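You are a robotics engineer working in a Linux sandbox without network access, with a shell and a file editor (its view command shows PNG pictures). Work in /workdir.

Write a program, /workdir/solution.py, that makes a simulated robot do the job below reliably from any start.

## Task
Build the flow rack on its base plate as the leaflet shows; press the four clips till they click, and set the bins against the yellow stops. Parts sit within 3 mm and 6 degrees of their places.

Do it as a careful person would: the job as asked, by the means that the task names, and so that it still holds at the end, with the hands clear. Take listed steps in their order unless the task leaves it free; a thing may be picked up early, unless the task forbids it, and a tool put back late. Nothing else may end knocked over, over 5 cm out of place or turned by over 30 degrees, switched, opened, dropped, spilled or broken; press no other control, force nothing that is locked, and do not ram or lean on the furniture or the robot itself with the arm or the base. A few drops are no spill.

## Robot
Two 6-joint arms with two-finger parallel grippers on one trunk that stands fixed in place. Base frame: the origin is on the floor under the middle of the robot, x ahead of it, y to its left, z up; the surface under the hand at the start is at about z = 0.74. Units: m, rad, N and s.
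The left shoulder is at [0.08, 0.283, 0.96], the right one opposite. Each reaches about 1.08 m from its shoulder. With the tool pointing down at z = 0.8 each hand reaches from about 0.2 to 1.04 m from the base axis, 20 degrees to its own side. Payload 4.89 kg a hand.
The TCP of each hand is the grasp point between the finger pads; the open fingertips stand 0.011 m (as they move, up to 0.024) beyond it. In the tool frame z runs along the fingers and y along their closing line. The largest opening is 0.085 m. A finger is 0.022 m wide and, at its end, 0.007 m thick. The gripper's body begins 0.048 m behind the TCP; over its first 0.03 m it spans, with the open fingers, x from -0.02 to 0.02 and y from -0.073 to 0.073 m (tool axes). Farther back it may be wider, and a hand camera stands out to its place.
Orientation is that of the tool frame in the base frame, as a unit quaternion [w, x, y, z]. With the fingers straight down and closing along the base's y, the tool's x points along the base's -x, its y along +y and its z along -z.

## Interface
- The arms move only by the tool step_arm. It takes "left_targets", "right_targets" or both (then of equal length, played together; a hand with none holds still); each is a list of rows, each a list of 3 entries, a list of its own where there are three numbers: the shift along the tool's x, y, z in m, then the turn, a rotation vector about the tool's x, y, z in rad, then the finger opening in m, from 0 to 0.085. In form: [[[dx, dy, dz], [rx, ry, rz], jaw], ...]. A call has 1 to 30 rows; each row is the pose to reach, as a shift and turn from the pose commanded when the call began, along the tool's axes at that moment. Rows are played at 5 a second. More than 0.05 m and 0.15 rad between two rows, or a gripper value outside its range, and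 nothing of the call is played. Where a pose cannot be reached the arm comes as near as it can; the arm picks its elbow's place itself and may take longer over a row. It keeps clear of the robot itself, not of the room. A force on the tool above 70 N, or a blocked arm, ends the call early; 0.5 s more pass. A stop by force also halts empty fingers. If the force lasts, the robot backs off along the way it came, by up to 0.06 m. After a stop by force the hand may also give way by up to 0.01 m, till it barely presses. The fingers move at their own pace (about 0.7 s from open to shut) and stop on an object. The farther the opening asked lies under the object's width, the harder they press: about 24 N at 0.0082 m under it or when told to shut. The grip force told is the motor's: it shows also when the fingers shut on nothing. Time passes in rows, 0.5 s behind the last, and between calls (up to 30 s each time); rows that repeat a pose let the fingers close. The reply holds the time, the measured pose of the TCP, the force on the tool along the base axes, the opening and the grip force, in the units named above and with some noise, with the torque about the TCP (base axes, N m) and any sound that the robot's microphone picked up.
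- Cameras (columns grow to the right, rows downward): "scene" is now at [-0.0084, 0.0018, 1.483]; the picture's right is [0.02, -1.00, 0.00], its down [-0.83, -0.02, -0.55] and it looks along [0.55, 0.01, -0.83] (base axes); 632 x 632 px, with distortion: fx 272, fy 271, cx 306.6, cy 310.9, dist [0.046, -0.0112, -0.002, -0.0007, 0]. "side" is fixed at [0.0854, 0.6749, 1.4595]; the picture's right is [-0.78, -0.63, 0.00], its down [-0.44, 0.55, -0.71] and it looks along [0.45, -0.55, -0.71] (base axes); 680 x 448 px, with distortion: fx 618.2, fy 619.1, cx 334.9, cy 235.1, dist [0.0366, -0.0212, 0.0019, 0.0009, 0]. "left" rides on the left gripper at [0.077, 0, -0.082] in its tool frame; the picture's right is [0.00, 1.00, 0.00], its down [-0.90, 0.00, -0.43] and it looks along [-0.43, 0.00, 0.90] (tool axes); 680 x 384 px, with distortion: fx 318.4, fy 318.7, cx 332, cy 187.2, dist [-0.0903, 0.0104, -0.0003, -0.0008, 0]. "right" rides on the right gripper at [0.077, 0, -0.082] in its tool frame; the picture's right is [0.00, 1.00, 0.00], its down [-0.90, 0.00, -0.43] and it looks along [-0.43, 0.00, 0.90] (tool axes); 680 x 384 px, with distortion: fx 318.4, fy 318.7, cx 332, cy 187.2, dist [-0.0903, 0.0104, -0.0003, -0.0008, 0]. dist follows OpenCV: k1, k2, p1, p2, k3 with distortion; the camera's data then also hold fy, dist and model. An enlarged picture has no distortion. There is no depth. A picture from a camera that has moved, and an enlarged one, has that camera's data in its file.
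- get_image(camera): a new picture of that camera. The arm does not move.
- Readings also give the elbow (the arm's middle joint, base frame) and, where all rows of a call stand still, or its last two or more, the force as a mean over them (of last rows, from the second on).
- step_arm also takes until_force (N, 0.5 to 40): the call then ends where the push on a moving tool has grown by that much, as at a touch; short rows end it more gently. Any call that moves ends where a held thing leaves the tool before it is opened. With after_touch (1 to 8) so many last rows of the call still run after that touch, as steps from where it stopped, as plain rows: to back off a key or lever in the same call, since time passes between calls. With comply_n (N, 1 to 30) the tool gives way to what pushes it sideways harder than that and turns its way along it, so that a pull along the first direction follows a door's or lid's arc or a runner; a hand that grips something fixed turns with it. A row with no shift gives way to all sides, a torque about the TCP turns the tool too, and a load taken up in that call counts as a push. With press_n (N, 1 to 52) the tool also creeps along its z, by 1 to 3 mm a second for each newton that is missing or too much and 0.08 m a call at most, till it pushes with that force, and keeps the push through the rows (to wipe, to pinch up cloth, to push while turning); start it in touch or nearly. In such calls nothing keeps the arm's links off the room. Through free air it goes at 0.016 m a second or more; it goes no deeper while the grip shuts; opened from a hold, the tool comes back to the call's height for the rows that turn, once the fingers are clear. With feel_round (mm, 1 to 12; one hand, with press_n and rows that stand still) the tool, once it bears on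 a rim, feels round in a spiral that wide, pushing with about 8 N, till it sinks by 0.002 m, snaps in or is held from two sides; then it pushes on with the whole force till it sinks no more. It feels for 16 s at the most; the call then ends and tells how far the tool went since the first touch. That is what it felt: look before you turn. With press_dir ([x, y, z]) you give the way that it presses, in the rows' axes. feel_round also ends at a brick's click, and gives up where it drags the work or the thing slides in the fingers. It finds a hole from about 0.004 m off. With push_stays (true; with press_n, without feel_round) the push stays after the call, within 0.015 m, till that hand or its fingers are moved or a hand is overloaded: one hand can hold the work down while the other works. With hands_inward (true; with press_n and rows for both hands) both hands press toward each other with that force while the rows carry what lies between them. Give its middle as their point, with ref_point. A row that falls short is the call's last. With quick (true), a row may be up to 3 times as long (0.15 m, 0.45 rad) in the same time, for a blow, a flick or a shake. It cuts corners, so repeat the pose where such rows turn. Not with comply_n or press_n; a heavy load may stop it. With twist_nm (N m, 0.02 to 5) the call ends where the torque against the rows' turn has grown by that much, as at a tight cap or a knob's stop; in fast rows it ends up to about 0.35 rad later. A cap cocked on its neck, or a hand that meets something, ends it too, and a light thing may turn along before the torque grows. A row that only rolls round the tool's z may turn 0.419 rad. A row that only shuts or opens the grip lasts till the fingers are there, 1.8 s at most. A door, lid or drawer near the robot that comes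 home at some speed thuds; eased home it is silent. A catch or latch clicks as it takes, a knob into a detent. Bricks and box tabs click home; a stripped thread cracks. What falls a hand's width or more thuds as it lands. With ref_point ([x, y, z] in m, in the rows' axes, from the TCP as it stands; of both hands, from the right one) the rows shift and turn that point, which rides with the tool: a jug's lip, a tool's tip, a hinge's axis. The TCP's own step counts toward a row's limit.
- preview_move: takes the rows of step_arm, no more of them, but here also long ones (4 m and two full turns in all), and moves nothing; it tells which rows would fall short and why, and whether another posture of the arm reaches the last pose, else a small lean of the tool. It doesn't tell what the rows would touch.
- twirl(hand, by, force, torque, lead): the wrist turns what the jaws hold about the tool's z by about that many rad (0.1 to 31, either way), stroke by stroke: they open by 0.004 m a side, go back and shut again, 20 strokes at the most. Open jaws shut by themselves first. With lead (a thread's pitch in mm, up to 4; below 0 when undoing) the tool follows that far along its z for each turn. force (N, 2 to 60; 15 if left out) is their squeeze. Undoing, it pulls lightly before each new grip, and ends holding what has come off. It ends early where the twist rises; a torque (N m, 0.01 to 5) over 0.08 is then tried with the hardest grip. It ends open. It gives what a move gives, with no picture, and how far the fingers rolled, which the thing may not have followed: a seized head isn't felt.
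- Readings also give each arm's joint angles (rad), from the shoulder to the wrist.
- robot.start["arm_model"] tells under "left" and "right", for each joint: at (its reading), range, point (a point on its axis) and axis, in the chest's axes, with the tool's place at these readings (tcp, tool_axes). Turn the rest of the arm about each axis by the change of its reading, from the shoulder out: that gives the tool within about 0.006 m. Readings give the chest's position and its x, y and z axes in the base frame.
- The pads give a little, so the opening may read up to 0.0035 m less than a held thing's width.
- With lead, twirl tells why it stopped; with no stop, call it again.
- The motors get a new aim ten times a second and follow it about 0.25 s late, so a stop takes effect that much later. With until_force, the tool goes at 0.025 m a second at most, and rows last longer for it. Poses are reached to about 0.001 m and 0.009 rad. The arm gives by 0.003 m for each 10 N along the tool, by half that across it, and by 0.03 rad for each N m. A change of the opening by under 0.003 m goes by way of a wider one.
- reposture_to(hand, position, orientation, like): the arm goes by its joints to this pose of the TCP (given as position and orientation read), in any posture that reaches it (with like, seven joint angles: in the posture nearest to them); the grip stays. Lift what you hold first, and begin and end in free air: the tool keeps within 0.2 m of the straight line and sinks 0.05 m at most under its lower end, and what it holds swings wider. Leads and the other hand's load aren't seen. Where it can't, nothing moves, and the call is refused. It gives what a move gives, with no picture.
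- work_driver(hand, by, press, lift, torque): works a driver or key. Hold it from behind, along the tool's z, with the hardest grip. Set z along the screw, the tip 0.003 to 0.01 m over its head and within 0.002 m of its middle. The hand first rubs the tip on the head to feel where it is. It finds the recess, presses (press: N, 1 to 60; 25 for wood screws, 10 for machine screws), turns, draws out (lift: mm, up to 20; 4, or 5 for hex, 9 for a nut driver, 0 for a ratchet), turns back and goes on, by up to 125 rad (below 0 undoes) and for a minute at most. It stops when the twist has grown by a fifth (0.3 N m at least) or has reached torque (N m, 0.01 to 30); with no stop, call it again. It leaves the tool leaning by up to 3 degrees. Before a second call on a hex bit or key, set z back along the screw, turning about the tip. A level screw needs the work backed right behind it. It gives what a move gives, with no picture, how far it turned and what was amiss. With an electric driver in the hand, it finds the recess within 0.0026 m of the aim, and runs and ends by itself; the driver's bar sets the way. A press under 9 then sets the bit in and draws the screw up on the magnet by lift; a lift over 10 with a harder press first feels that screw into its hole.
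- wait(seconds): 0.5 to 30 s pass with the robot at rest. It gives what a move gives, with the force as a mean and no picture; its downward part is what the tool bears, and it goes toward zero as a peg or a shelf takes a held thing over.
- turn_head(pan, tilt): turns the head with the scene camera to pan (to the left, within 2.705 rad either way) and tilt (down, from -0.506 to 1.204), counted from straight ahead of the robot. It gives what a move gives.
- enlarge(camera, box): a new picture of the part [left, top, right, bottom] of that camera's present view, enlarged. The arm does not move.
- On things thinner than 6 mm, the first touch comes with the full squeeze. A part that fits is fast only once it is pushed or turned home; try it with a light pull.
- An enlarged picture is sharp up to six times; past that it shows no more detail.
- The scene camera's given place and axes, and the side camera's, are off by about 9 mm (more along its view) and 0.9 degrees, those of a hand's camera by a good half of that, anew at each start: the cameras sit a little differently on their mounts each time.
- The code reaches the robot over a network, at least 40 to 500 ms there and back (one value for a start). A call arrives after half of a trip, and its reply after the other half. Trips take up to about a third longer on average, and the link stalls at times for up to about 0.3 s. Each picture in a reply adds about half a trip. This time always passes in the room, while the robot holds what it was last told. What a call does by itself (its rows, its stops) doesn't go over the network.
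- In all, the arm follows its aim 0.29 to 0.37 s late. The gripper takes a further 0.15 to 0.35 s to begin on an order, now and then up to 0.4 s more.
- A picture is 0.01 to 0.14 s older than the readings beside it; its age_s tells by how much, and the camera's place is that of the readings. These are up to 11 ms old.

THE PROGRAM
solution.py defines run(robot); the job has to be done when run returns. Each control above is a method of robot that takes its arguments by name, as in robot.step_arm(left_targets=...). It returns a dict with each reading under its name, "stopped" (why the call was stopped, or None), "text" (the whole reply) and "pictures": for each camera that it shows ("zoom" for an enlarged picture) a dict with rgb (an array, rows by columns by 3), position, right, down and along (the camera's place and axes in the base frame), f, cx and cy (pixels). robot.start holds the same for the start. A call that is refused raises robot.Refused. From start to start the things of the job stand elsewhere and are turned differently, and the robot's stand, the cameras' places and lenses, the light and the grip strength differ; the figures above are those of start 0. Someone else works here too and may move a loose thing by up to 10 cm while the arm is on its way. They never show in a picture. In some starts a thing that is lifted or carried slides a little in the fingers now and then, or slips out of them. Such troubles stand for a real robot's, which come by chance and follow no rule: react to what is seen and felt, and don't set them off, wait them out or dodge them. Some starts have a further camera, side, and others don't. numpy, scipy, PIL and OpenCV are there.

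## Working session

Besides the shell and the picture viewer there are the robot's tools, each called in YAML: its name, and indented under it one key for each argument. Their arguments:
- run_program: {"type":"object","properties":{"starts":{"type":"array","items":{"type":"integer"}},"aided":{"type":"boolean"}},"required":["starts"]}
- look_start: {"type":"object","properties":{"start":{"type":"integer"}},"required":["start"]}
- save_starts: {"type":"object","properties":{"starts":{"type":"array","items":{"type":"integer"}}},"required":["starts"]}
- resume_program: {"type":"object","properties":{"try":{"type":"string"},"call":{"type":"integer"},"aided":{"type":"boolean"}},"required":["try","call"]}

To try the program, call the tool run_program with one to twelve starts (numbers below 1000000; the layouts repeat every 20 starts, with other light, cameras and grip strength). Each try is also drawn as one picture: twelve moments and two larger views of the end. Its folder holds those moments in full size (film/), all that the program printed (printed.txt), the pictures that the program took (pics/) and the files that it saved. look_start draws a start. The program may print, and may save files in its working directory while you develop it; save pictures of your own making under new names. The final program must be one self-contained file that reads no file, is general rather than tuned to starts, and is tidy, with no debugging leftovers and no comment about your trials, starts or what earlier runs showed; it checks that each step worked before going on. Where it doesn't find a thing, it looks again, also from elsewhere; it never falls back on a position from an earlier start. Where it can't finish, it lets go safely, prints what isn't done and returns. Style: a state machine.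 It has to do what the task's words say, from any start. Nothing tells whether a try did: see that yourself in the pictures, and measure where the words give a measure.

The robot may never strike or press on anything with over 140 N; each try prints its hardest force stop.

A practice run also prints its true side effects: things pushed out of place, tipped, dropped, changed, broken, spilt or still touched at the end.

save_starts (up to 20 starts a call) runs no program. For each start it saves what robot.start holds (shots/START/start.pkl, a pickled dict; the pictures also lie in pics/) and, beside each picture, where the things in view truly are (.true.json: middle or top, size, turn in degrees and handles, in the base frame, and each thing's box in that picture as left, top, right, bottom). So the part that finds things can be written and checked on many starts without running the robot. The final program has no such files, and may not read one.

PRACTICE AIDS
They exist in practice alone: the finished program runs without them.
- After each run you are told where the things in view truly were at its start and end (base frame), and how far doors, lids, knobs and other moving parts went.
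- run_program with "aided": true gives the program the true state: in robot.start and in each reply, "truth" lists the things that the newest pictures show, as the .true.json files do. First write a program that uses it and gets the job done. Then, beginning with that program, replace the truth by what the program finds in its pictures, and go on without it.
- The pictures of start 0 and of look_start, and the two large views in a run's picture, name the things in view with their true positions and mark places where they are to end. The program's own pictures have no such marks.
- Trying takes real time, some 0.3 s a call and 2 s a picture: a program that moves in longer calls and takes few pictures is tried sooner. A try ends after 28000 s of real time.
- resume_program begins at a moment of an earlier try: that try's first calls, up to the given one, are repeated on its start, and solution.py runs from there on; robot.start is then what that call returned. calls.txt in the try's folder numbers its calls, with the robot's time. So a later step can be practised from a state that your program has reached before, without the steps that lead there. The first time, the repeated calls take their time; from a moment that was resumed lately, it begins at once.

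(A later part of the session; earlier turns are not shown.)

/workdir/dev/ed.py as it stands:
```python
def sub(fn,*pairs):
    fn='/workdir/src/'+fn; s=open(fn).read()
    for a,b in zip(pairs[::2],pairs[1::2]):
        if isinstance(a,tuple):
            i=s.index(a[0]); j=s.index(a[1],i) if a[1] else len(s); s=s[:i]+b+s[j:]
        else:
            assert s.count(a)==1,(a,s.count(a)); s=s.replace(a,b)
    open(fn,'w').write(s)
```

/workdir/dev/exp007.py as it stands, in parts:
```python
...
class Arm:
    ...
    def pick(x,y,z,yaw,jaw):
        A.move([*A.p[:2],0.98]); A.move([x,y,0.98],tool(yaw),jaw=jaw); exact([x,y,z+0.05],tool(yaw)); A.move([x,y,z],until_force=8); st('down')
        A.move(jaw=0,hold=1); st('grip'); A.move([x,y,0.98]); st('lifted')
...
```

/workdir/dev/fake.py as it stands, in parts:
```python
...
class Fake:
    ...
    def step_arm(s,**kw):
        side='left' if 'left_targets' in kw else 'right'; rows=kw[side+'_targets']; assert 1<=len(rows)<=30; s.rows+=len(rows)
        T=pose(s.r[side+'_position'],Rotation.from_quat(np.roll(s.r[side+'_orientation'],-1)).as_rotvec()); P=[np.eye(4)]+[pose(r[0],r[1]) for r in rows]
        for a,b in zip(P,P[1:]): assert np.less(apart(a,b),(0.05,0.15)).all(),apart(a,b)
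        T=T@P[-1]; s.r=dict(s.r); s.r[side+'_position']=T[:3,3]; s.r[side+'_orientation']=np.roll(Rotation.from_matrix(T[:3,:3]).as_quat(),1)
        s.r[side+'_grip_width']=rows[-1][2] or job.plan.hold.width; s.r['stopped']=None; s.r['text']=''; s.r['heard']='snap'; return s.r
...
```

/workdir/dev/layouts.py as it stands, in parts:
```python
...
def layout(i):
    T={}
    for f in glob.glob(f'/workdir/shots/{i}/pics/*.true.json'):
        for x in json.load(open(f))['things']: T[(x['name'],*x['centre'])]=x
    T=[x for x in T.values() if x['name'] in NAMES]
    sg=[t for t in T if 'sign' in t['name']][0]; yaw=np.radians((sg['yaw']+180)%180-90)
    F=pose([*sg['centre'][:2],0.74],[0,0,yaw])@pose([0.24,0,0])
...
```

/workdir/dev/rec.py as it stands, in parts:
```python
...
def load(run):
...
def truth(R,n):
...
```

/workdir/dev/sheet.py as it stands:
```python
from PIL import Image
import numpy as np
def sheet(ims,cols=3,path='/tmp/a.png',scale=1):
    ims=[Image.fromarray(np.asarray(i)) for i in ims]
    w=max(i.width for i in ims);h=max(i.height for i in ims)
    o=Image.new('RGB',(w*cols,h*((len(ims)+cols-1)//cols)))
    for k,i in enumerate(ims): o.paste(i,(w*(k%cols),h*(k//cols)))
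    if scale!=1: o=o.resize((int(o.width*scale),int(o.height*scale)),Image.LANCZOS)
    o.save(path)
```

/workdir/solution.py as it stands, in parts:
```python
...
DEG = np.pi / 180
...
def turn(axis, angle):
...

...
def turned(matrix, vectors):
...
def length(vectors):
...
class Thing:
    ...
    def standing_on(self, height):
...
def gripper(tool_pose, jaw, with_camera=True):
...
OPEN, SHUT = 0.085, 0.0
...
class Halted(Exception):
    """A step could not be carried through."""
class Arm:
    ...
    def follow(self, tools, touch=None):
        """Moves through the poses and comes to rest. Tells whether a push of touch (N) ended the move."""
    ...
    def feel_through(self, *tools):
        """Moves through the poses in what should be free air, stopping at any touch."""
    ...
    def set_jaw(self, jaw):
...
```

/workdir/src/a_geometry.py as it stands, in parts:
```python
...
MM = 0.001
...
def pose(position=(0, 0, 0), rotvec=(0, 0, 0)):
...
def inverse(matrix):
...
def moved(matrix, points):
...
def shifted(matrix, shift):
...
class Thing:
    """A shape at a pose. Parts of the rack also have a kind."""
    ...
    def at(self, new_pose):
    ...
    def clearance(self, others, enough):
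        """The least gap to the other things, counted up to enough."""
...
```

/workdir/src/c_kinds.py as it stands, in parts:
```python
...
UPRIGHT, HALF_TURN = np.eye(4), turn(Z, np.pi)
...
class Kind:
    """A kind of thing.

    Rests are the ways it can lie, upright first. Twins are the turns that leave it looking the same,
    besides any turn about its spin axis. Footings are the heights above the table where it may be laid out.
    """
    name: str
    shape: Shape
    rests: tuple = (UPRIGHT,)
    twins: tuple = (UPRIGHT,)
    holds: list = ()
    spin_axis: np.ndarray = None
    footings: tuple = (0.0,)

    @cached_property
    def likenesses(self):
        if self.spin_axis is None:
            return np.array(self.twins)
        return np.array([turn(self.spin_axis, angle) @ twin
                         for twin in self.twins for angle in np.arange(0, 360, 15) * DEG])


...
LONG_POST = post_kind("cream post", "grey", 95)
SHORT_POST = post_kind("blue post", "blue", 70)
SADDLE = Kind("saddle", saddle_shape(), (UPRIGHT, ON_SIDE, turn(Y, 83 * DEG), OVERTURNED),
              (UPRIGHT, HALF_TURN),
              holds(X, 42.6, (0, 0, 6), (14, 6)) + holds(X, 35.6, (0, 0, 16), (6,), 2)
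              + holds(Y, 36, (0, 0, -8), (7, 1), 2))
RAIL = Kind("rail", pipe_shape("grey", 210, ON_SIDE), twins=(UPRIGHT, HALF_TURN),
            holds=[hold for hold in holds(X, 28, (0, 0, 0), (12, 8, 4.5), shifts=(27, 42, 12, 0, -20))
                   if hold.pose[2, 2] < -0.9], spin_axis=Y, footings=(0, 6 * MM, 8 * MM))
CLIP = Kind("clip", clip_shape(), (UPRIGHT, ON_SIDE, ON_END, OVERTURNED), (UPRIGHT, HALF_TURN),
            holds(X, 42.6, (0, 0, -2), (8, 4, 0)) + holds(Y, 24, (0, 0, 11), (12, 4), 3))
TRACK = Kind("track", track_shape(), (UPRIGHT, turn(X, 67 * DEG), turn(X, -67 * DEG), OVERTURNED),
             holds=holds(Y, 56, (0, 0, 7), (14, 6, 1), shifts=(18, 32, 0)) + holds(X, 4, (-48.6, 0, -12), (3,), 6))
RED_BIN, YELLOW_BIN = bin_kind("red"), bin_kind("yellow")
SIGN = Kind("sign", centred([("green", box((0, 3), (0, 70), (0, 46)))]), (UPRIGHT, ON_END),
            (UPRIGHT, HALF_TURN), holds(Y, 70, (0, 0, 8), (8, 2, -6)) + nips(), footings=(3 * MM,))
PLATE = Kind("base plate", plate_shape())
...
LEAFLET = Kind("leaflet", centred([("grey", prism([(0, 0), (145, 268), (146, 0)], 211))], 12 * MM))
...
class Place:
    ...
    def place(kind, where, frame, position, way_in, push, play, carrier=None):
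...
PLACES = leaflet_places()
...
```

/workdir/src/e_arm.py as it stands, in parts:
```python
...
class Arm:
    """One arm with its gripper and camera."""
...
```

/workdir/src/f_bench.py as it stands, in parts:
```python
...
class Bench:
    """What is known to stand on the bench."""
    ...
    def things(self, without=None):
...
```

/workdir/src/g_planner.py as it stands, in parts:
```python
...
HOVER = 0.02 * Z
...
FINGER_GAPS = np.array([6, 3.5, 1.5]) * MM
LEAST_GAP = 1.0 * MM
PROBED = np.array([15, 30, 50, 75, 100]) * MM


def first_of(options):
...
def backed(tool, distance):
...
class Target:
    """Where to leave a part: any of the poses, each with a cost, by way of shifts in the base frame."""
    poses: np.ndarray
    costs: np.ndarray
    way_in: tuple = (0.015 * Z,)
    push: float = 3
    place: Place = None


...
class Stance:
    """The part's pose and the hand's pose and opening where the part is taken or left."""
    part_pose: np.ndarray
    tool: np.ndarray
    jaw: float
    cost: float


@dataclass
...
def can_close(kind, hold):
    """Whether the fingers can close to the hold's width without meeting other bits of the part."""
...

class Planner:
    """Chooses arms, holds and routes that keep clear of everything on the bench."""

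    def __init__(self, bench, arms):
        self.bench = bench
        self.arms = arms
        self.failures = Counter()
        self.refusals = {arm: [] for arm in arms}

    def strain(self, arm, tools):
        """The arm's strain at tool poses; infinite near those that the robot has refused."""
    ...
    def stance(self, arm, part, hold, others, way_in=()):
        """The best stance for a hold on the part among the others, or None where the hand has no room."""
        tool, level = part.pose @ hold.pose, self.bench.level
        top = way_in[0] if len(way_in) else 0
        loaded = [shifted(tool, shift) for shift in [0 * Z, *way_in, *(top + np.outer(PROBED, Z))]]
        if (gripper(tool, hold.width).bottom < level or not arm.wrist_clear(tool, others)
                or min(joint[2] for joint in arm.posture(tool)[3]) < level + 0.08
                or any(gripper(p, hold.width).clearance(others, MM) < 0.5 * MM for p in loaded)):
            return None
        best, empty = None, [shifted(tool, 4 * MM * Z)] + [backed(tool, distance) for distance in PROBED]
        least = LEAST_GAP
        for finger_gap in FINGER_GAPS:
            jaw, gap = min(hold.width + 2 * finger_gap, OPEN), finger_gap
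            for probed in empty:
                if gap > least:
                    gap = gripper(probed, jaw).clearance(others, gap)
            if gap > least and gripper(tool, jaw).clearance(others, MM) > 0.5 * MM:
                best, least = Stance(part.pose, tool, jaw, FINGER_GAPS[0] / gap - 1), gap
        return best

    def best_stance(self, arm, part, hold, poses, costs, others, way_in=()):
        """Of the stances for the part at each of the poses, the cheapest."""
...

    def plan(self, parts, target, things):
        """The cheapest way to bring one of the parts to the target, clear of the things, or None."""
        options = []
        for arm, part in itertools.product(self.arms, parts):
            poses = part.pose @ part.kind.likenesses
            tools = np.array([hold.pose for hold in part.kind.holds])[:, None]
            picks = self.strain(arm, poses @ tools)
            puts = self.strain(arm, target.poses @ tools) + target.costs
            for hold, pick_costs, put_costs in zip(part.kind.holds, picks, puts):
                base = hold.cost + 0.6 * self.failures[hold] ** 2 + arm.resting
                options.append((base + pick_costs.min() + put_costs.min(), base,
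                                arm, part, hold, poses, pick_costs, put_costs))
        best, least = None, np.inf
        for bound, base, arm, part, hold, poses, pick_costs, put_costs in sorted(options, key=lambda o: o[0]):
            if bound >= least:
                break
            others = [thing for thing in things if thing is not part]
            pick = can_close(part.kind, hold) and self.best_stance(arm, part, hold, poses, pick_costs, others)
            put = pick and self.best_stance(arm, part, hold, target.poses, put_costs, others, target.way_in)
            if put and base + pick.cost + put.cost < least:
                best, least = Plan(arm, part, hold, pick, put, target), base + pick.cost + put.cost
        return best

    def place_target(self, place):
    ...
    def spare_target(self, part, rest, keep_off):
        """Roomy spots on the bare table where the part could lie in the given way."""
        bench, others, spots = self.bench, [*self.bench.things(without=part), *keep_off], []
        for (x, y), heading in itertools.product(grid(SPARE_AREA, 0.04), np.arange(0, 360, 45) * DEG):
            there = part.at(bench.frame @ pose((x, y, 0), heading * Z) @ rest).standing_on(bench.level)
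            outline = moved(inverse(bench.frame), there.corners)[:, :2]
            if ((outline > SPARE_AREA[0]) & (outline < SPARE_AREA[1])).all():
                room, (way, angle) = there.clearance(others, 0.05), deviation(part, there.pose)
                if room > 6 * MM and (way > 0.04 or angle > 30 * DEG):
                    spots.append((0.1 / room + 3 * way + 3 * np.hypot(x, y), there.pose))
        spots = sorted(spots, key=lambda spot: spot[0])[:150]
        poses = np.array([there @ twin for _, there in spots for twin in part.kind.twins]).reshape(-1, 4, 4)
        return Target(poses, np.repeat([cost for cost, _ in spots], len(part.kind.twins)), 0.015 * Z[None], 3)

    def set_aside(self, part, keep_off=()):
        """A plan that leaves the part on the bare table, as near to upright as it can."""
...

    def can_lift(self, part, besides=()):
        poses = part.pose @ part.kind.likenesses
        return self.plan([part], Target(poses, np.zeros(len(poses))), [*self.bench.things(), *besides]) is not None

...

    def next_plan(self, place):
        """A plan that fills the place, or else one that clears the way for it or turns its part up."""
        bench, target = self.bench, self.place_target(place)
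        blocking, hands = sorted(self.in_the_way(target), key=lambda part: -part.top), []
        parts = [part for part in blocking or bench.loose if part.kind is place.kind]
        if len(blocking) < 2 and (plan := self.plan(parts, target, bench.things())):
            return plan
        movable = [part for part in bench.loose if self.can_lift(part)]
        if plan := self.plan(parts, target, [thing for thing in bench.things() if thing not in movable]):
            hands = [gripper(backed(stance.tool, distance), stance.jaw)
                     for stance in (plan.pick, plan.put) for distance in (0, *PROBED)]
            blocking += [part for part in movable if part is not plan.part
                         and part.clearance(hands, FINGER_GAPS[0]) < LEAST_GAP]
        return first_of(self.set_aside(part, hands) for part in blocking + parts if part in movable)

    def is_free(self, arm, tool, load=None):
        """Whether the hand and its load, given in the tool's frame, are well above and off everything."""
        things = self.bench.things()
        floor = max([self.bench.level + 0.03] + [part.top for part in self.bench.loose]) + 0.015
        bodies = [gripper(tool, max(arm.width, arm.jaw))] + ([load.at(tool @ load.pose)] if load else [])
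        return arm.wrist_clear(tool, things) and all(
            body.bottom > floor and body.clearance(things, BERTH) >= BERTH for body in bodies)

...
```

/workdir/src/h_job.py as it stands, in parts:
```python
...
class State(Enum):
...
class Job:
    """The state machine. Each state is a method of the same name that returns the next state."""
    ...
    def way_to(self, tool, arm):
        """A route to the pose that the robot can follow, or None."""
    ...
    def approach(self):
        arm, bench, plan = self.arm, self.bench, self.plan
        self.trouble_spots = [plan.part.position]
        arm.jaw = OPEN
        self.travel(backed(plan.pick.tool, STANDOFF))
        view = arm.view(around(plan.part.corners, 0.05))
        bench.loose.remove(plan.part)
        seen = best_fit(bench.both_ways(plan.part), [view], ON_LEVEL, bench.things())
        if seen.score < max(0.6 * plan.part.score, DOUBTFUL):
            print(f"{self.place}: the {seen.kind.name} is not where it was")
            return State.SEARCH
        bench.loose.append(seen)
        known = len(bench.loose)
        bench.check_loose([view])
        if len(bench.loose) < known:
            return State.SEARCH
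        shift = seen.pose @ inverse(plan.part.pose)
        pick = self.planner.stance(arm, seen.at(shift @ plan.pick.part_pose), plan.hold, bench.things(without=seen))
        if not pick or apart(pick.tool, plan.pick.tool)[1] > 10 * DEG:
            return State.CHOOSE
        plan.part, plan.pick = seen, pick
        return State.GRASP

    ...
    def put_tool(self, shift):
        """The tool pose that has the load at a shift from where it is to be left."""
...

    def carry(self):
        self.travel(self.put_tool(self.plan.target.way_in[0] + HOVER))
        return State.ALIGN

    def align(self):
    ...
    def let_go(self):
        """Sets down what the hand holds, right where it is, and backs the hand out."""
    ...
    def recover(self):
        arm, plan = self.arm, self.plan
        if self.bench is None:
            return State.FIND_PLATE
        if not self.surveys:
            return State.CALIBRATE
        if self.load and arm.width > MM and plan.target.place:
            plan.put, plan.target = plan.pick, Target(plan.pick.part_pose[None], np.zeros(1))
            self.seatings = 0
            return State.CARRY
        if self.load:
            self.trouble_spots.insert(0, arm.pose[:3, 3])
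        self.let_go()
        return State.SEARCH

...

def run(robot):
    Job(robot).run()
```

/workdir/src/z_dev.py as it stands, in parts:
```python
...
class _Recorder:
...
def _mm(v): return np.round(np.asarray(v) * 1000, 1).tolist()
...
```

```bash
cd /workdir/dev; python3 rec.py 009_start0 p 206 213 220 226; python3 - <<'E'
from rec import *
R=load('009_start0')
for n in (201,206,213,220,226,232,237):
    print(n,[(x['name'],np.round(np.array(x['centre'])*1000).tolist(),round(x.get('yaw',0))) for x in truth(R,n) if 'rail' in x['name'] or 'pipe' in x['name'] or 'saddle' in x['name']])
E
```

```text
201 [('black pipe saddle', [611.0, -25.0, 845.0], -90), ('black pipe saddle', [481.0, -25.0, 820.0], -90), ('black pipe saddle', [481.0, 145.0, 820.0], -90), ('black pipe saddle', [611.0, 145.0, 845.0], -90), ('grey pipe rail', [560.0, 124.0, 762.0], 125), ('grey pipe rail', [612.0, 60.0, 861.0], -90), ('steel pipe clip', [401.0, 123.0, 753.0], -87)]
206 [('black pipe saddle', [611.0, -25.0, 845.0], -90), ('black pipe saddle', [481.0, -25.0, 820.0], -90), ('black pipe saddle', [481.0, 145.0, 820.0], -90), ('black pipe saddle', [611.0, 145.0, 845.0], -90), ('grey pipe rail', [560.0, 124.0, 762.0], 125), ('grey pipe rail', [612.0, 60.0, 861.0], -90), ('steel pipe clip', [401.0, 123.0, 753.0], -87)]
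213 [('black pipe saddle', [611.0, -25.0, 845.0], -90), ('black pipe saddle', [481.0, -25.0, 820.0], -90), ('black pipe saddle', [481.0, 145.0, 820.0], -90), ('black pipe saddle', [611.0, 145.0, 845.0], -90), ('grey pipe rail', [560.0, 124.0, 762.0], 125), ('grey pipe rail', [612.0, 60.0, 861.0], -90), ('steel pipe clip', [401.0, 123.0, 753.0], -87)]
220 [('black pipe saddle', [611.0, -25.0, 845.0], -90), ('black pipe saddle', [481.0, -25.0, 820.0], -90), ('black pipe saddle', [481.0, 145.0, 820.0], -90), ('black pipe saddle', [611.0, 145.0, 845.0], -90), ('grey pipe rail', [560.0, 124.0, 762.0], 125), ('grey pipe rail', [612.0, 60.0, 861.0], -90), ('steel pipe clip', [401.0, 123.0, 753.0], -87)]
226 [('black pipe saddle', [611.0, -25.0, 845.0], -90), ('black pipe saddle', [481.0, -25.0, 820.0], -90), ('black pipe saddle', [481.0, 145.0, 820.0], -90), ('black pipe saddle', [611.0, 145.0, 845.0], -90), ('grey pipe rail', [560.0, 124.0, 762.0], 125), ('grey pipe rail', [612.0, 60.0, 861.0], -90), ('steel pipe clip', [401.0, 123.0, 753.0], -87)]
232 [('black pipe saddle', [611.0, -25.0, 845.0], -90), ('black pipe saddle', [481.0, -25.0, 820.0], -90), ('black pipe saddle', [481.0, 145.0, 820.0], -87), ('black pipe saddle', [609.0, 147.0, 845.0], -64), ('grey pipe rail', [480.0, 60.0, 880.0], 90), ('grey pipe rail', [643.0, 78.0, 817.0], -63), ('steel pipe clip', [401.0, 123.0, 753.0], -87)]
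237 [('black pipe saddle', [611.0, -25.0, 845.0], -90), ('black pipe saddle', [481.0, -25.0, 820.0], -90), ('black pipe saddle', [481.0, 145.0, 820.0], -89), ('black pipe saddle', [609.0, 147.0, 845.0], -64), ('grey pipe rail', [481.0, 59.0, 836.0], 90), ('grey pipe rail', [643.0, 78.0, 817.0], -63), ('steel pipe clip', [401.0, 123.0, 753.0], -87)]
```

View /tmp/a.png

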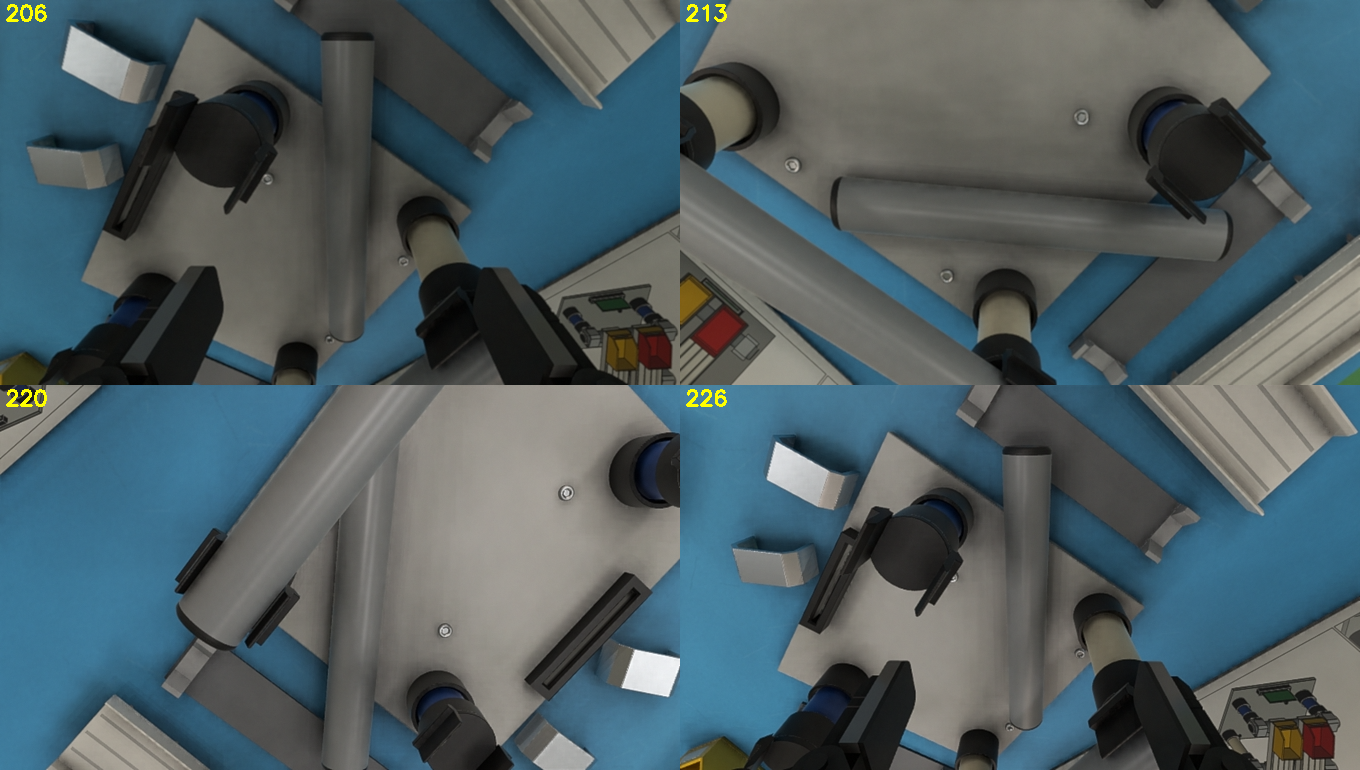

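```bash
cd /workdir/runs; for r in 008_* 009_*; do [ -f $r/log.txt ] && echo "$r: $(grep -c 'SLID' $r/log.txt) slides; $(grep -h 'left the tool' $r/printed.txt | sed 's/: stopped in row/ r/; s/ (.. *[a-z]* hand).*//' | cut -c1-45 | tr '\n' ';')"; done; cat ../dev/lib.py
```

```text
008_start1: 0 slides; 
008_start3: 0 slides; cream post (back right), carry r 8;sign (front slot), seat r 7;
008_start5: 0 slides; sign (front slot), carry r 17;
008_start8: 0 slides; 
009_start0: 10 slides; clip (back left), carry r 13;
009_start10: 2 slides; 
009_start12: 0 slides; 
009_start13: 0 slides; 
009_start16: 0 slides; 
009_start18: 0 slides; 
009_start2: 1 slides; track (right), carry r 8;
009_start3: 0 slides; 
009_start4: 1 slides; 
009_start6: 0 slides; 
009_start7: 2 slides; yellow bin (right), carry r 12;
009_start9: 1 slides; 
import glob,pickle,time
for _f in sorted(glob.glob('/workdir/src/[a-y]_*.py')): exec(compile(open(_f).read(),_f,'exec'))
from sheet import sheet
np.set_printoptions(precision=4,suppress=True,linewidth=200)
def T_(tp):
    T=np.eye(4); T[:3,3]=tp[0]; T[:3,:3]=tp[1]; return T
def given(c):
    T=np.eye(4); T[:3,:3]=Rotation.from_matrix(np.array([c[k] for k in ('right','down','along')]).T).as_matrix(); T[:3,3]=c['position']; return T
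def draw(view,things,k=1,blockers=(),label=True):
    im=cv2.resize(np.clip(view.rgb,0,255).astype(np.uint8),None,fx=k,fy=k,interpolation=cv2.INTER_CUBIC)
    for t in things:
        e=seen_edges(view,t,[b for b in blockers if b is not t])
        for u in (view.project(moved(t.pose,t.shape.edges[0][e]))+0.5)*k-0.5: cv2.circle(im,(int(round(u[0])),int(round(u[1]))),0 if k<2 else 1,(255,0,255),-1)
        if t.kind is not None and label and len(e):
            u=view.project(t.position)*k; cv2.putText(im,f'{t.kind.name} {t.score:.2f}',(int(u[0])-20,int(u[1])),0,0.4,(255,255,0),1)
    return im
NAMES={'long cream post':LONG_POST,'short blue post':SHORT_POST,'black pipe saddle':SADDLE,'grey pipe rail':RAIL,'white glide track':TRACK,'small red bin':RED_BIN,'small yellow bin':YELLOW_BIN,'green sign':SIGN,'steel pipe clip':CLIP}
def err(t,T):
    c=[x for x in T if NAMES.get(x['name']) is t.kind]
    if not c: return None
    x=min(c,key=lambda x:length(x['centre']-t.position)); d=(t.position-x['centre'])*1000
    per=360 if len(t.kind.twins)==1 else 180
    a=(np.degrees(np.arctan2(-t.pose[0,1],t.pose[1,1]))-x['yaw']-90+per/2)%per-per/2
    return np.r_[d,0 if 'post' in t.kind.name else a].round(1)
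```

```bash
cd /workdir/dev; python3 - <<'E'
from ed import sub
sub('g_planner.py',
'''PROBED = np.array([15, 30, 50, 75, 100]) * MM
''','''PROBED = np.array([15, 30, 50, 75, 100]) * MM
''',
('    def plan(self, parts, target, things):','        best, least = None, np.inf'),
'''    def plan(self, parts, target, things):
        """The cheapest way to bring one of the parts to the target, clear of the things, or None."""
        options = []
        for arm, part in itertools.product(self.arms, [part for part in parts if comes_free(part, things)]):
            poses = part.pose @ part.kind.likenesses
            tools = np.array([hold.pose for hold in part.kind.holds])[:, None]
            picks = self.strain(arm, poses @ tools)
            puts = self.strain(arm, target.poses @ tools) + target.costs
            for hold, pick_costs, put_costs in zip(part.kind.holds, picks, puts):
                base = hold.cost + 0.6 * self.failures[hold] ** 2 + arm.resting
                options.append((base + pick_costs.min() + put_costs.min(), base,
                                arm, part, hold, poses, pick_costs, put_costs))
''',
'''class Planner:''','''def comes_free(part, things):
    """Whether the part can go straight up without meeting any of the things."""
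    others = [thing for thing in things if thing is not part]
    return all(part.at(shifted(part.pose, rise * Z)).clearance(others, MM) > 0 for rise in np.arange(0.02, 0.15, 0.02))


class Planner:''',
('    def can_lift(self','    def next_plan'),
'''    def can_lift(self, part, besides=(), gap=0):
        """Whether the part can be taken, with at least this gap round the hand, if more things stood there."""
        poses = part.pose @ part.kind.likenesses
        plan = self.plan([part], Target(poses, np.zeros(len(poses))), [*self.bench.things(), *besides])
        return plan is not None and plan.pick.gap > gap

    def in_the_way(self, target):
        """The loose parts that lie where a place's part goes in, or that it would shut in."""
        wanted = self.bench.wanted(target.place)
        path = [wanted.at(shifted(wanted.pose, shift))
                for shift in (0 * Z, *target.way_in, target.way_in[0] + 0.03 * Z)]
        return [part for part in self.bench.loose
                if part.clearance(path, 3 * MM) < 2 * MM
                or (part.clearance([self.bench.plate], 0.02) < 0.01
                    and any(not self.can_lift(part, [wanted], gap) and self.can_lift(part, (), gap)
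                            for gap in (3 * MM, 0)))]

''',
'''    jaw: float
    cost: float
''','''    jaw: float
    gap: float
    cost: float
''',
'Stance(part.pose, tool, jaw, FINGER','Stance(part.pose, tool, jaw, gap, FINGER')
E
time python3 tplan.py; pip list 2>/dev/null | wc -l; pip list 2>/dev/null | head -40 | tr '\n' ' ' | tr -s ' '
```

```text
0 9 llrrl[ASIDE rail h0 0/0 g6/6]llrrrll[ASIDE clip h3 0/0 g6/6]rlNO track (right)lrr[sign h0 30/30 g6/6]
1 4 lr[cream post h0 30/30 g6/6]rrll[saddle h0 15/15 g6/6]rrlr[rail h0 15/15 g6/6]llr[track h1 0/11 g6/2]rll[sign h0 30/30 g6/6]
2 7 lllrll[ASIDE rail h1 0/0 g6/6]lrlllllr[track h0 0/11 g6/2]rll[sign h0 30/30 g6/6]
3 6 rrlrlrlrlrrrr[track h0 0/11 g6/2]rll[sign h0 30/30 g6/6]
4 2 rrrrrrlrlrlrr[track h0 15/4 g6/2]rll[sign h0 30/30 g6/6]
5 25 rrlrlrlr[saddle h0 15/15 g6/6]rr[rail h2 15/0 g4/6]lrr[track h0 0/11 g6/2]rrl[sign h0 30/30 g6/6]
6 4 lllrlllr[saddle h2 0/0 g6/6]llllr[track h0 0/11 g6/2]rll[sign h0 30/30 g6/6]
7 7 llrrllllllllr[track h0 0/11 g6/2]rll[sign h0 30/30 g6/6]
8 52 lrrrlllrr[ASIDE track h0 0/0 g6/6]r[rail h3 30/15 g6/6]r[rail h3 0/0 g6/6]r[clip h3 45/45 g2/6]rr[track h0 0/11 g6/2]rll[sign h0 30/30 g6/6]
9 11 lr[cream post h0 15/15 g6/6]rllllrll[rail h2 15/0 g4/6]llr[track h1 15/26 g6/2]rll[sign h0 30/30 g6/6]
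10 9 llrllllrll[rail h3 15/0 g6/6]lrr[track h0 0/11 g6/2]rll[sign h0 30/30 g6/6]
11 3 llll[blue post h0 30/30 g6/6]lllrllllr[track h0 0/11 g6/2]rll[sign h0 30/30 g6/6]
12 7 rrllrrlrrr[rail h1 0/0 g6/6]rrr[track h0 0/11 g6/2]rrl[sign h0 30/30 g6/6]
13 4 lrrrlrrrl[rail h1 0/0 g6/6]llrr[track h0 0/11 g6/2]rll[sign h0 30/30 g6/6]
14 8 lrlllllrl[rail h2 0/0 g6/6]llrl[track h0 0/11 g6/2]rll[sign h0 30/30 g6/6]
15 15 llrllNO saddle (back right)llll[rail h2 15/0 g4/6]lrr[track h0 0/11 g6/2]rll[sign h0 30/30 g6/6]
16 6 lllllllrllr[ASIDE clip h3 0/0 g6/6]llr[track h0 0/11 g6/2]rll[sign h0 30/30 g6/6]
17 14 rlrrllrllrr[clip h2 0/0 g6/6]lr[track h0 0/11 g6/2]llr[sign h0 30/30 g6/6]
18 4 rr[cream post h0 0/0 g6/6]rrrrll[saddle h0 15/15 g6/6]rrlrr[track h0 0/11 g6/2]r[yellow bin h0 0/11 g6/6]rl[sign h0 30/30 g6/6]
19 2 llllllrr[saddle h2 0/0 g6/6]lllrr[track h0 15/4 g6/2]lll[sign h0 30/30 g6/6]
0
real	3m20.684s
user	3m42.063s
sys	0m0.228s
```

```bash
cd /workdir/dev; cat > topv.py <<'E'
from lib import *
COL={LONG_POST:(240,230,180),SHORT_POST:(20,20,255),SADDLE:(0,0,0),RAIL:(120,120,120),CLIP:(255,0,255),TRACK:(255,255,255),RED_BIN:(255,0,0),YELLOW_BIN:(255,220,0),SIGN:(0,255,0),PLATE:(190,190,190),LEAFLET:(150,150,100),None:(90,90,90)}
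def topv(b,extra=(),k=700):
    im=np.full((int(.7*k),int(.8*k),3),(70,140,190),np.uint8); F=b.frame
    px=lambda p:np.c_[.4*k-p[:,1]*k,.33*k-p[:,0]*k].round().astype(np.int32)
    for t in sorted([*b.things(),*extra],key=lambda t:t.top if t.kind not in (PLATE,LEAFLET) else 0):
        for c,q in t.shape.solids: cv2.fillConvexPoly(im,cv2.convexHull(px(moved(inverse(F)@t.pose,q))),(0,0,0) if c=='black' and t.kind is PLATE else (255,200,0) if c=='yellow' else COL[t.kind])
    return im
E
cat > /tmp/t.py <<'E'
import sys; sys.path.insert(0,'/workdir/dev')
from layouts import *
from topv import topv
class R: pass
ims=[]
for i in (0,15):
    r=R(); r.start=pickle.load(open(f'../shots/{i}/start.pkl','rb'))
    F,th=layout(i); b=Bench(Thing(PLATE.shape,F,PLATE)); b.loose=th
    b.leaflet=Thing(LEAFLET.shape,F@pose((.26,0,.134)),LEAFLET)
    arms=[Arm(r,s) for s in ('left','right')]; P=Planner(b,arms)
    for pl in PLACES:
        if not any(t.kind is pl.kind for t in b.loose): b.placed[pl]=b.wanted(pl); continue
        for k in range(4):
            p=P.next_plan(pl)
            if not p: break
            b.loose.remove(p.part)
            if p.target.place: b.placed[pl]=b.wanted(pl); break
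            b.loose.append(p.part.at(p.put.part_pose))
        if not p:
            bl=P.in_the_way(P.place_target(pl))
            print(i,pl,[(t.kind.name,len(P.spare_target(t,UPRIGHT,()).poses),P.can_lift(t)) for t in bl],[(comes_free(t,b.things()),P.can_lift(t)) for t in b.loose if t.kind is pl.kind])
            ims.append(topv(b)); break
sheet(ims,2,'/tmp/a.png')
E
python3 /tmp/t.py
```

```text
0 track (right) [] [(False, False)]
15 saddle (back right) [('rail', 0, np.True_)] [(True, np.True_), (True, np.True_), (True, np.True_)]
```

View /tmp/a.png

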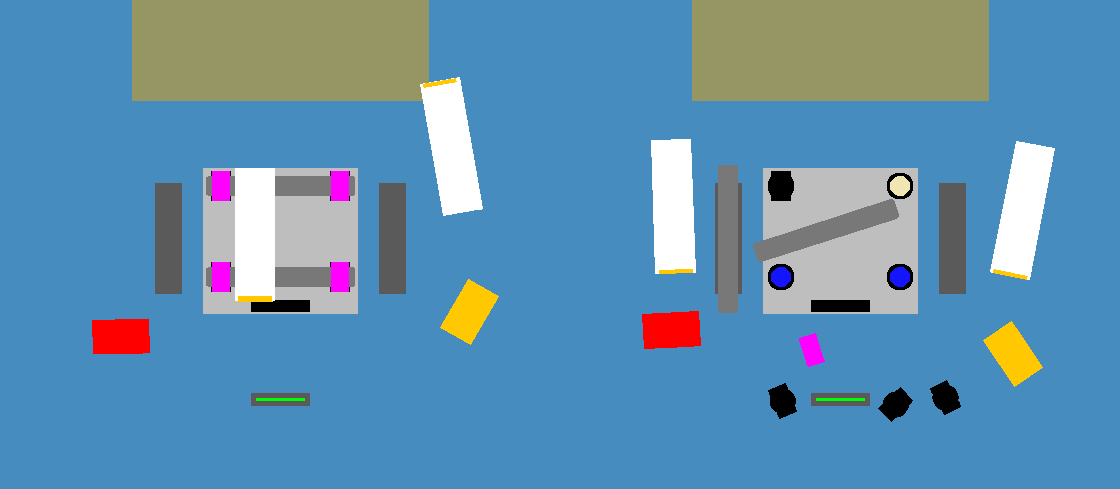

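```bash
cd /workdir/dev; python3 - <<'E'
from ed import sub
sub('c_kinds.py',
'''    besides any turn about its spin axis. Footings are the heights above the table where it may be laid out.
''','''    besides any turn about its spin axis. Footings are the heights above the table where it may be laid
    out, and cradles the poses in the rack's frame where it can be left safely.
''',
'''    footings: tuple = (0.0,)
''','''    footings: tuple = (0.0,)
    cradles: tuple = ()
''',
'''spin_axis=Y, footings=(0, 6 * MM, 8 * MM))''','''spin_axis=Y, footings=(0, 6 * MM, 8 * MM),
            cradles=tuple(pose((-0.01, y, 0.02), np.pi / 2 * Z) for y in (0.16, -0.16)))''')
sub('g_planner.py',
('def comes_free','class Planner'),
'''def way_out(part, things):
    """The shifts that free a part so that it can go straight up, the last first; None if there are none."""
    others = [(thing, part.clearance([thing], 0.5 * MM) - 0.5 * MM) for thing in things if thing is not part]

    def is_open(way):
        top = way[0] if way else 0 * Z
        shifts = [*(np.linspace(way[-1], top, 6) if way else ()), *(top + np.outer(RISES, Z))]
        return all(there.clearance([thing], 0) >= least
                   for there in (part.at(shifted(part.pose, shift)) for shift in shifts) for thing, least in others)

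    sideways = [(lift * Z + turned(turn(Z, heading), distance * X), lift * Z)
                for distance in (0.01, 0.03, 0.06, 0.09) for lift in (0.03, 0.008)
                for heading in np.arange(0, 360, 30) * DEG]
    return next(filter(is_open, [(), *sideways]), None)


''',
'''PROBED = np.array([15, 30, 50, 75, 100]) * MM
''','''PROBED = np.array([15, 30, 50, 75, 100]) * MM
RISES = np.arange(20, 150, 20) * MM
''',
'''    gap: float
    cost: float
''','''    way_in: tuple
    gap: float
    cost: float
''',
'Stance(part.pose, tool, jaw, gap, FINGER','Stance(part.pose, tool, jaw, way_in, gap, FINGER',
'''        options = []
        for arm, part in itertools.product(self.arms, [part for part in parts if comes_free(part, things)]):
''','''        options, ways_out = [], {part: way_out(part, things) for part in parts}
        for arm, part in itertools.product(self.arms, [part for part in parts if ways_out[part] is not None]):
''',
'''            pick = can_close(part.kind, hold) and self.best_stance(arm, part, hold, poses, pick_costs, others)
''','''            pick = (can_close(part.kind, hold)
                    and self.best_stance(arm, part, hold, poses, pick_costs, others, ways_out[part]))
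''',
'''        spots = sorted(spots, key=lambda spot: spot[0])[:150]
''','''        spots += [(0, bench.frame @ cradle) for cradle in part.kind.cradles
                  if part.at(bench.frame @ cradle).clearance([*bench.loose, *keep_off], 0.01) > 3 * MM]
        spots = sorted(spots, key=lambda spot: spot[0])[:150]
''',
('    def next_plan','    def is_free'),
'''    def next_plan(self, place):
        """A plan that fills the place, or else one that clears the way for it or turns its part up."""
        bench, target, things = self.bench, self.place_target(place), self.bench.things()
        parts = [part for part in bench.loose if part.kind is place.kind]
        blocking = sorted(self.in_the_way(target), key=lambda part: -part.top)
        if len(blocking) == 1 and blocking[0] in parts and (plan := self.plan(blocking, target, things)):
            return plan
        if plan := first_of(self.set_aside(part) for part in blocking) or self.plan(parts, target, things):
            return plan
        movable, hands = [part for part in bench.loose if self.can_lift(part)], []
        if plan := self.plan(parts, target, [thing for thing in things if thing not in movable]):
            hands = [gripper(backed(stance.tool, distance), stance.jaw)
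                     for stance in (plan.pick, plan.put) for distance in (0, *PROBED)]
            parts = [part for part in movable if part is not plan.part
                     and part.clearance(hands, FINGER_GAPS[0]) < LEAST_GAP] + parts
        return first_of(self.set_aside(part, hands) for part in parts if part in movable)

''')
sub('h_job.py',
'''    def carry(self):
''','''    def carry(self):
        if way_out := self.plan.pick.way_in[::-1]:
            self.arm.feel_through(*(shifted(self.arm.aim, shift) for shift in way_out))
''',
'''            plan.put, plan.target = plan.pick, Target(plan.pick.part_pose[None], np.zeros(1))
''','''            self.trouble_spots.insert(0, plan.put.part_pose[:3, 3])
            plan.put, plan.target = plan.pick, Target(plan.pick.part_pose[None], np.zeros(1))
''',
'''bench.things(without=seen))
        if not pick''','''bench.things(without=seen),
                                   plan.pick.way_in)
        if not pick''')
sub('z_dev.py',
'''def run(robot):
    job = Job(_Recorder(robot)); f = open('log.txt', 'w')
''','''_DROPS = 0.0

def _add_drops(job, log):
    rng = np.random.default_rng(int(job.robot.start['pictures']['scene']['rgb'].sum()))
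    chosen = {p for p in PLACES if rng.random() < _DROPS or p.kind is SIGN}
    plain, withdraw = job.carry, job.withdraw
    def carry():
        if job.plan.target.place not in chosen or job.plan.pick.way_in: return plain()
        chosen.discard(job.place); arm = job.arm
        route = job.way_to(job.put_tool(job.plan.target.way_in[0] + HOVER), arm)
        if not route: return plain()
        k = int(rng.integers(5, 19)); tools = (route + [route[-1]] * 25)[:k + 3]
        rows = arm.rows(tools)
        for row in rows[arm.side + '_targets'][k:]: row[2] = min(arm.width + 5 * MM, OPEN)
        arm.reply = job.robot.step_arm(**rows); arm.aim = arm.pose; arm.jaw = rows[arm.side + '_targets'][-1][2]
        arm.follow([arm.aim]); arm.set_jaw(SHUT)
        raise Halted(f'DROP {job.place} row {k}/{len(route)} at {_mm(moved(inverse(job.bench.frame), arm.pose[:3, 3]))}')
    def skip():
        if job.bench and job.place and PLACES.index(job.place) >= 10 and job.place.kind is not TRACK:
            log(f'GAVE UP {job.place}'); job.let_go()
            w = job.bench.wanted(job.place); job.bench.placed[job.place] = w.at(shifted(w.pose, 5 * Y)); return State.CHOOSE
        return withdraw()
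    job.carry, job.withdraw = carry, skip

def run(robot):
    job = Job(_Recorder(robot)); f = open('log.txt', 'w')
    if _DROPS: _add_drops(job, lambda s: print(s, file=f, flush=True))
''')
E
cat > ../build.sh <<'E'
#!/bin/bash
# ./build.sh dev [drop share] -> with recorder ; ./build.sh -> clean
cd /workdir
if [ "$1" = dev ]; then cat src/[a-z]_*.py | sed "s/^_DROPS = .*/_DROPS = ${2:-0.0}/" > solution.py; else cat src/[a-y]_*.py > solution.py; fi
python3 -c "import ast,sys; ast.parse(open('/workdir/solution.py').read())" && wc -l solution.py
E
python3 tplan.py 0 15; python3 fake.py 15; ../build.sh dev 0.3
cat > tfall.py <<'E'
"""planner coverage for parts that have fallen at random"""
from layouts import *
from topv import topv
import sys
class R: pass
def case(seed):
    rng=np.random.default_rng(seed); i=int(rng.integers(20))
    r=R(); r.start=pickle.load(open(f'../shots/{i}/start.pkl','rb'))
    F,th=layout(i); b=Bench(Thing(PLATE.shape,F,PLATE)); b.loose=th
    b.leaflet=Thing(LEAFLET.shape,F@pose((.28,0,.134)),LEAFLET)
    j=min(int(rng.integers(22)),18); pl=PLACES[j]
    for q in PLACES[:j]:
        b.placed[q]=b.wanted(q); m=[t for t in b.loose if t.kind is q.kind]
        if m and not (q.kind is CLIP and pl.kind is CLIP): b.loose.remove(min(m,key=lambda t:length(t.position-F[:3,3])))
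    for t in list(b.loose):
        if t.kind is RAIL and t.kind is not pl.kind and t.clearance([b.plate],.01)<.003: b.loose.remove(t)
    m=[t for t in b.loose if t.kind is pl.kind]
    if not m: return None
    t=min(m,key=lambda t:length(t.position-F[:3,3])); b.loose.remove(t)
    for _ in range(200):
        k=0 if rng.random()<.4 else int(rng.integers(len(t.kind.rests)))
        if t.kind is SIGN: k=1
        p=t.position+rng.random()*(b.wanted(pl).position-t.position)+rng.normal(0,.035,3)
        u=t.at(pose(p,rng.random()*7*Z)@t.kind.rests[k]); x,y,_=moved(inverse(F),p)
        u=u.standing_on(.74+(.008 if -.118<x<.09 and abs(y)<.11 else 0))
        if u.clearance(b.things(),.001)>-.0002: break
    else: return None
    b.loose.append(u); return i,pl,k,b,Planner(b,[Arm(r,s) for s in ('left','right')]),u
if __name__=='__main__':
    seeds=range(int(sys.argv[1]),int(sys.argv[2])) if len(sys.argv)==3 else map(int,sys.argv[1:])
    for seed in seeds:
        c=case(seed)
        if not c: continue
        i,pl,k,b,P,u=c; t0=time.time(); out=''
        if pl.kind is not RAIL: b.loose=[t for t in b.loose if t.kind is not pl.kind or t is u]
        for n in range(6):
            p=P.next_plan(pl)
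            if not p: out+='NONE'; break
            b.loose.remove(p.part)
            if p.target.place: out+='ok'; break
            out+='A' if p.part.kind is pl.kind else 'o'; b.loose.append(p.part.at(p.put.part_pose))
        print(seed,i,pl,'rest',k,(moved(inverse(b.frame),u.position)*1000).round()[:2],out,round(time.time()-t0),flush=True)
E
(OMP_NUM_THREADS=1 nohup python3 tfall.py 0 100 > /tmp/f1.txt 2>&1 &); (OMP_NUM_THREADS=1 nohup python3 tfall.py 100 200 > /tmp/f2.txt 2>&1 &); sleep 20; cat /tmp/f1.txt
```

```text
0 10 llrrl[ASIDE rail h0 0/0 g6/6]llrrrll[ASIDE clip h3 0/0 g6/6]rlr[track h0 0/11 g6/2]lrr[sign h0 30/30 g6/6]
15 15 llrlllllll[rail h2 15/0 g4/6]lrr[track h0 0/11 g6/2]rll[sign h0 30/30 g6/6]
19 364.8 16.739530324935913
1957 solution.py
0 17 track (left) rest 3 [-12. 210.] AAAAAA 14
1 9 clip (back right) rest 0 [-138.   52.] ok 0
2 16 saddle (back right) rest 0 [-8. 50.] ok 1
3 16 cream post (back right) rest 0 [ -3. -95.] ok 0
4 14 sign (front slot) rest 1 [-180.    8.] Aok 1
```

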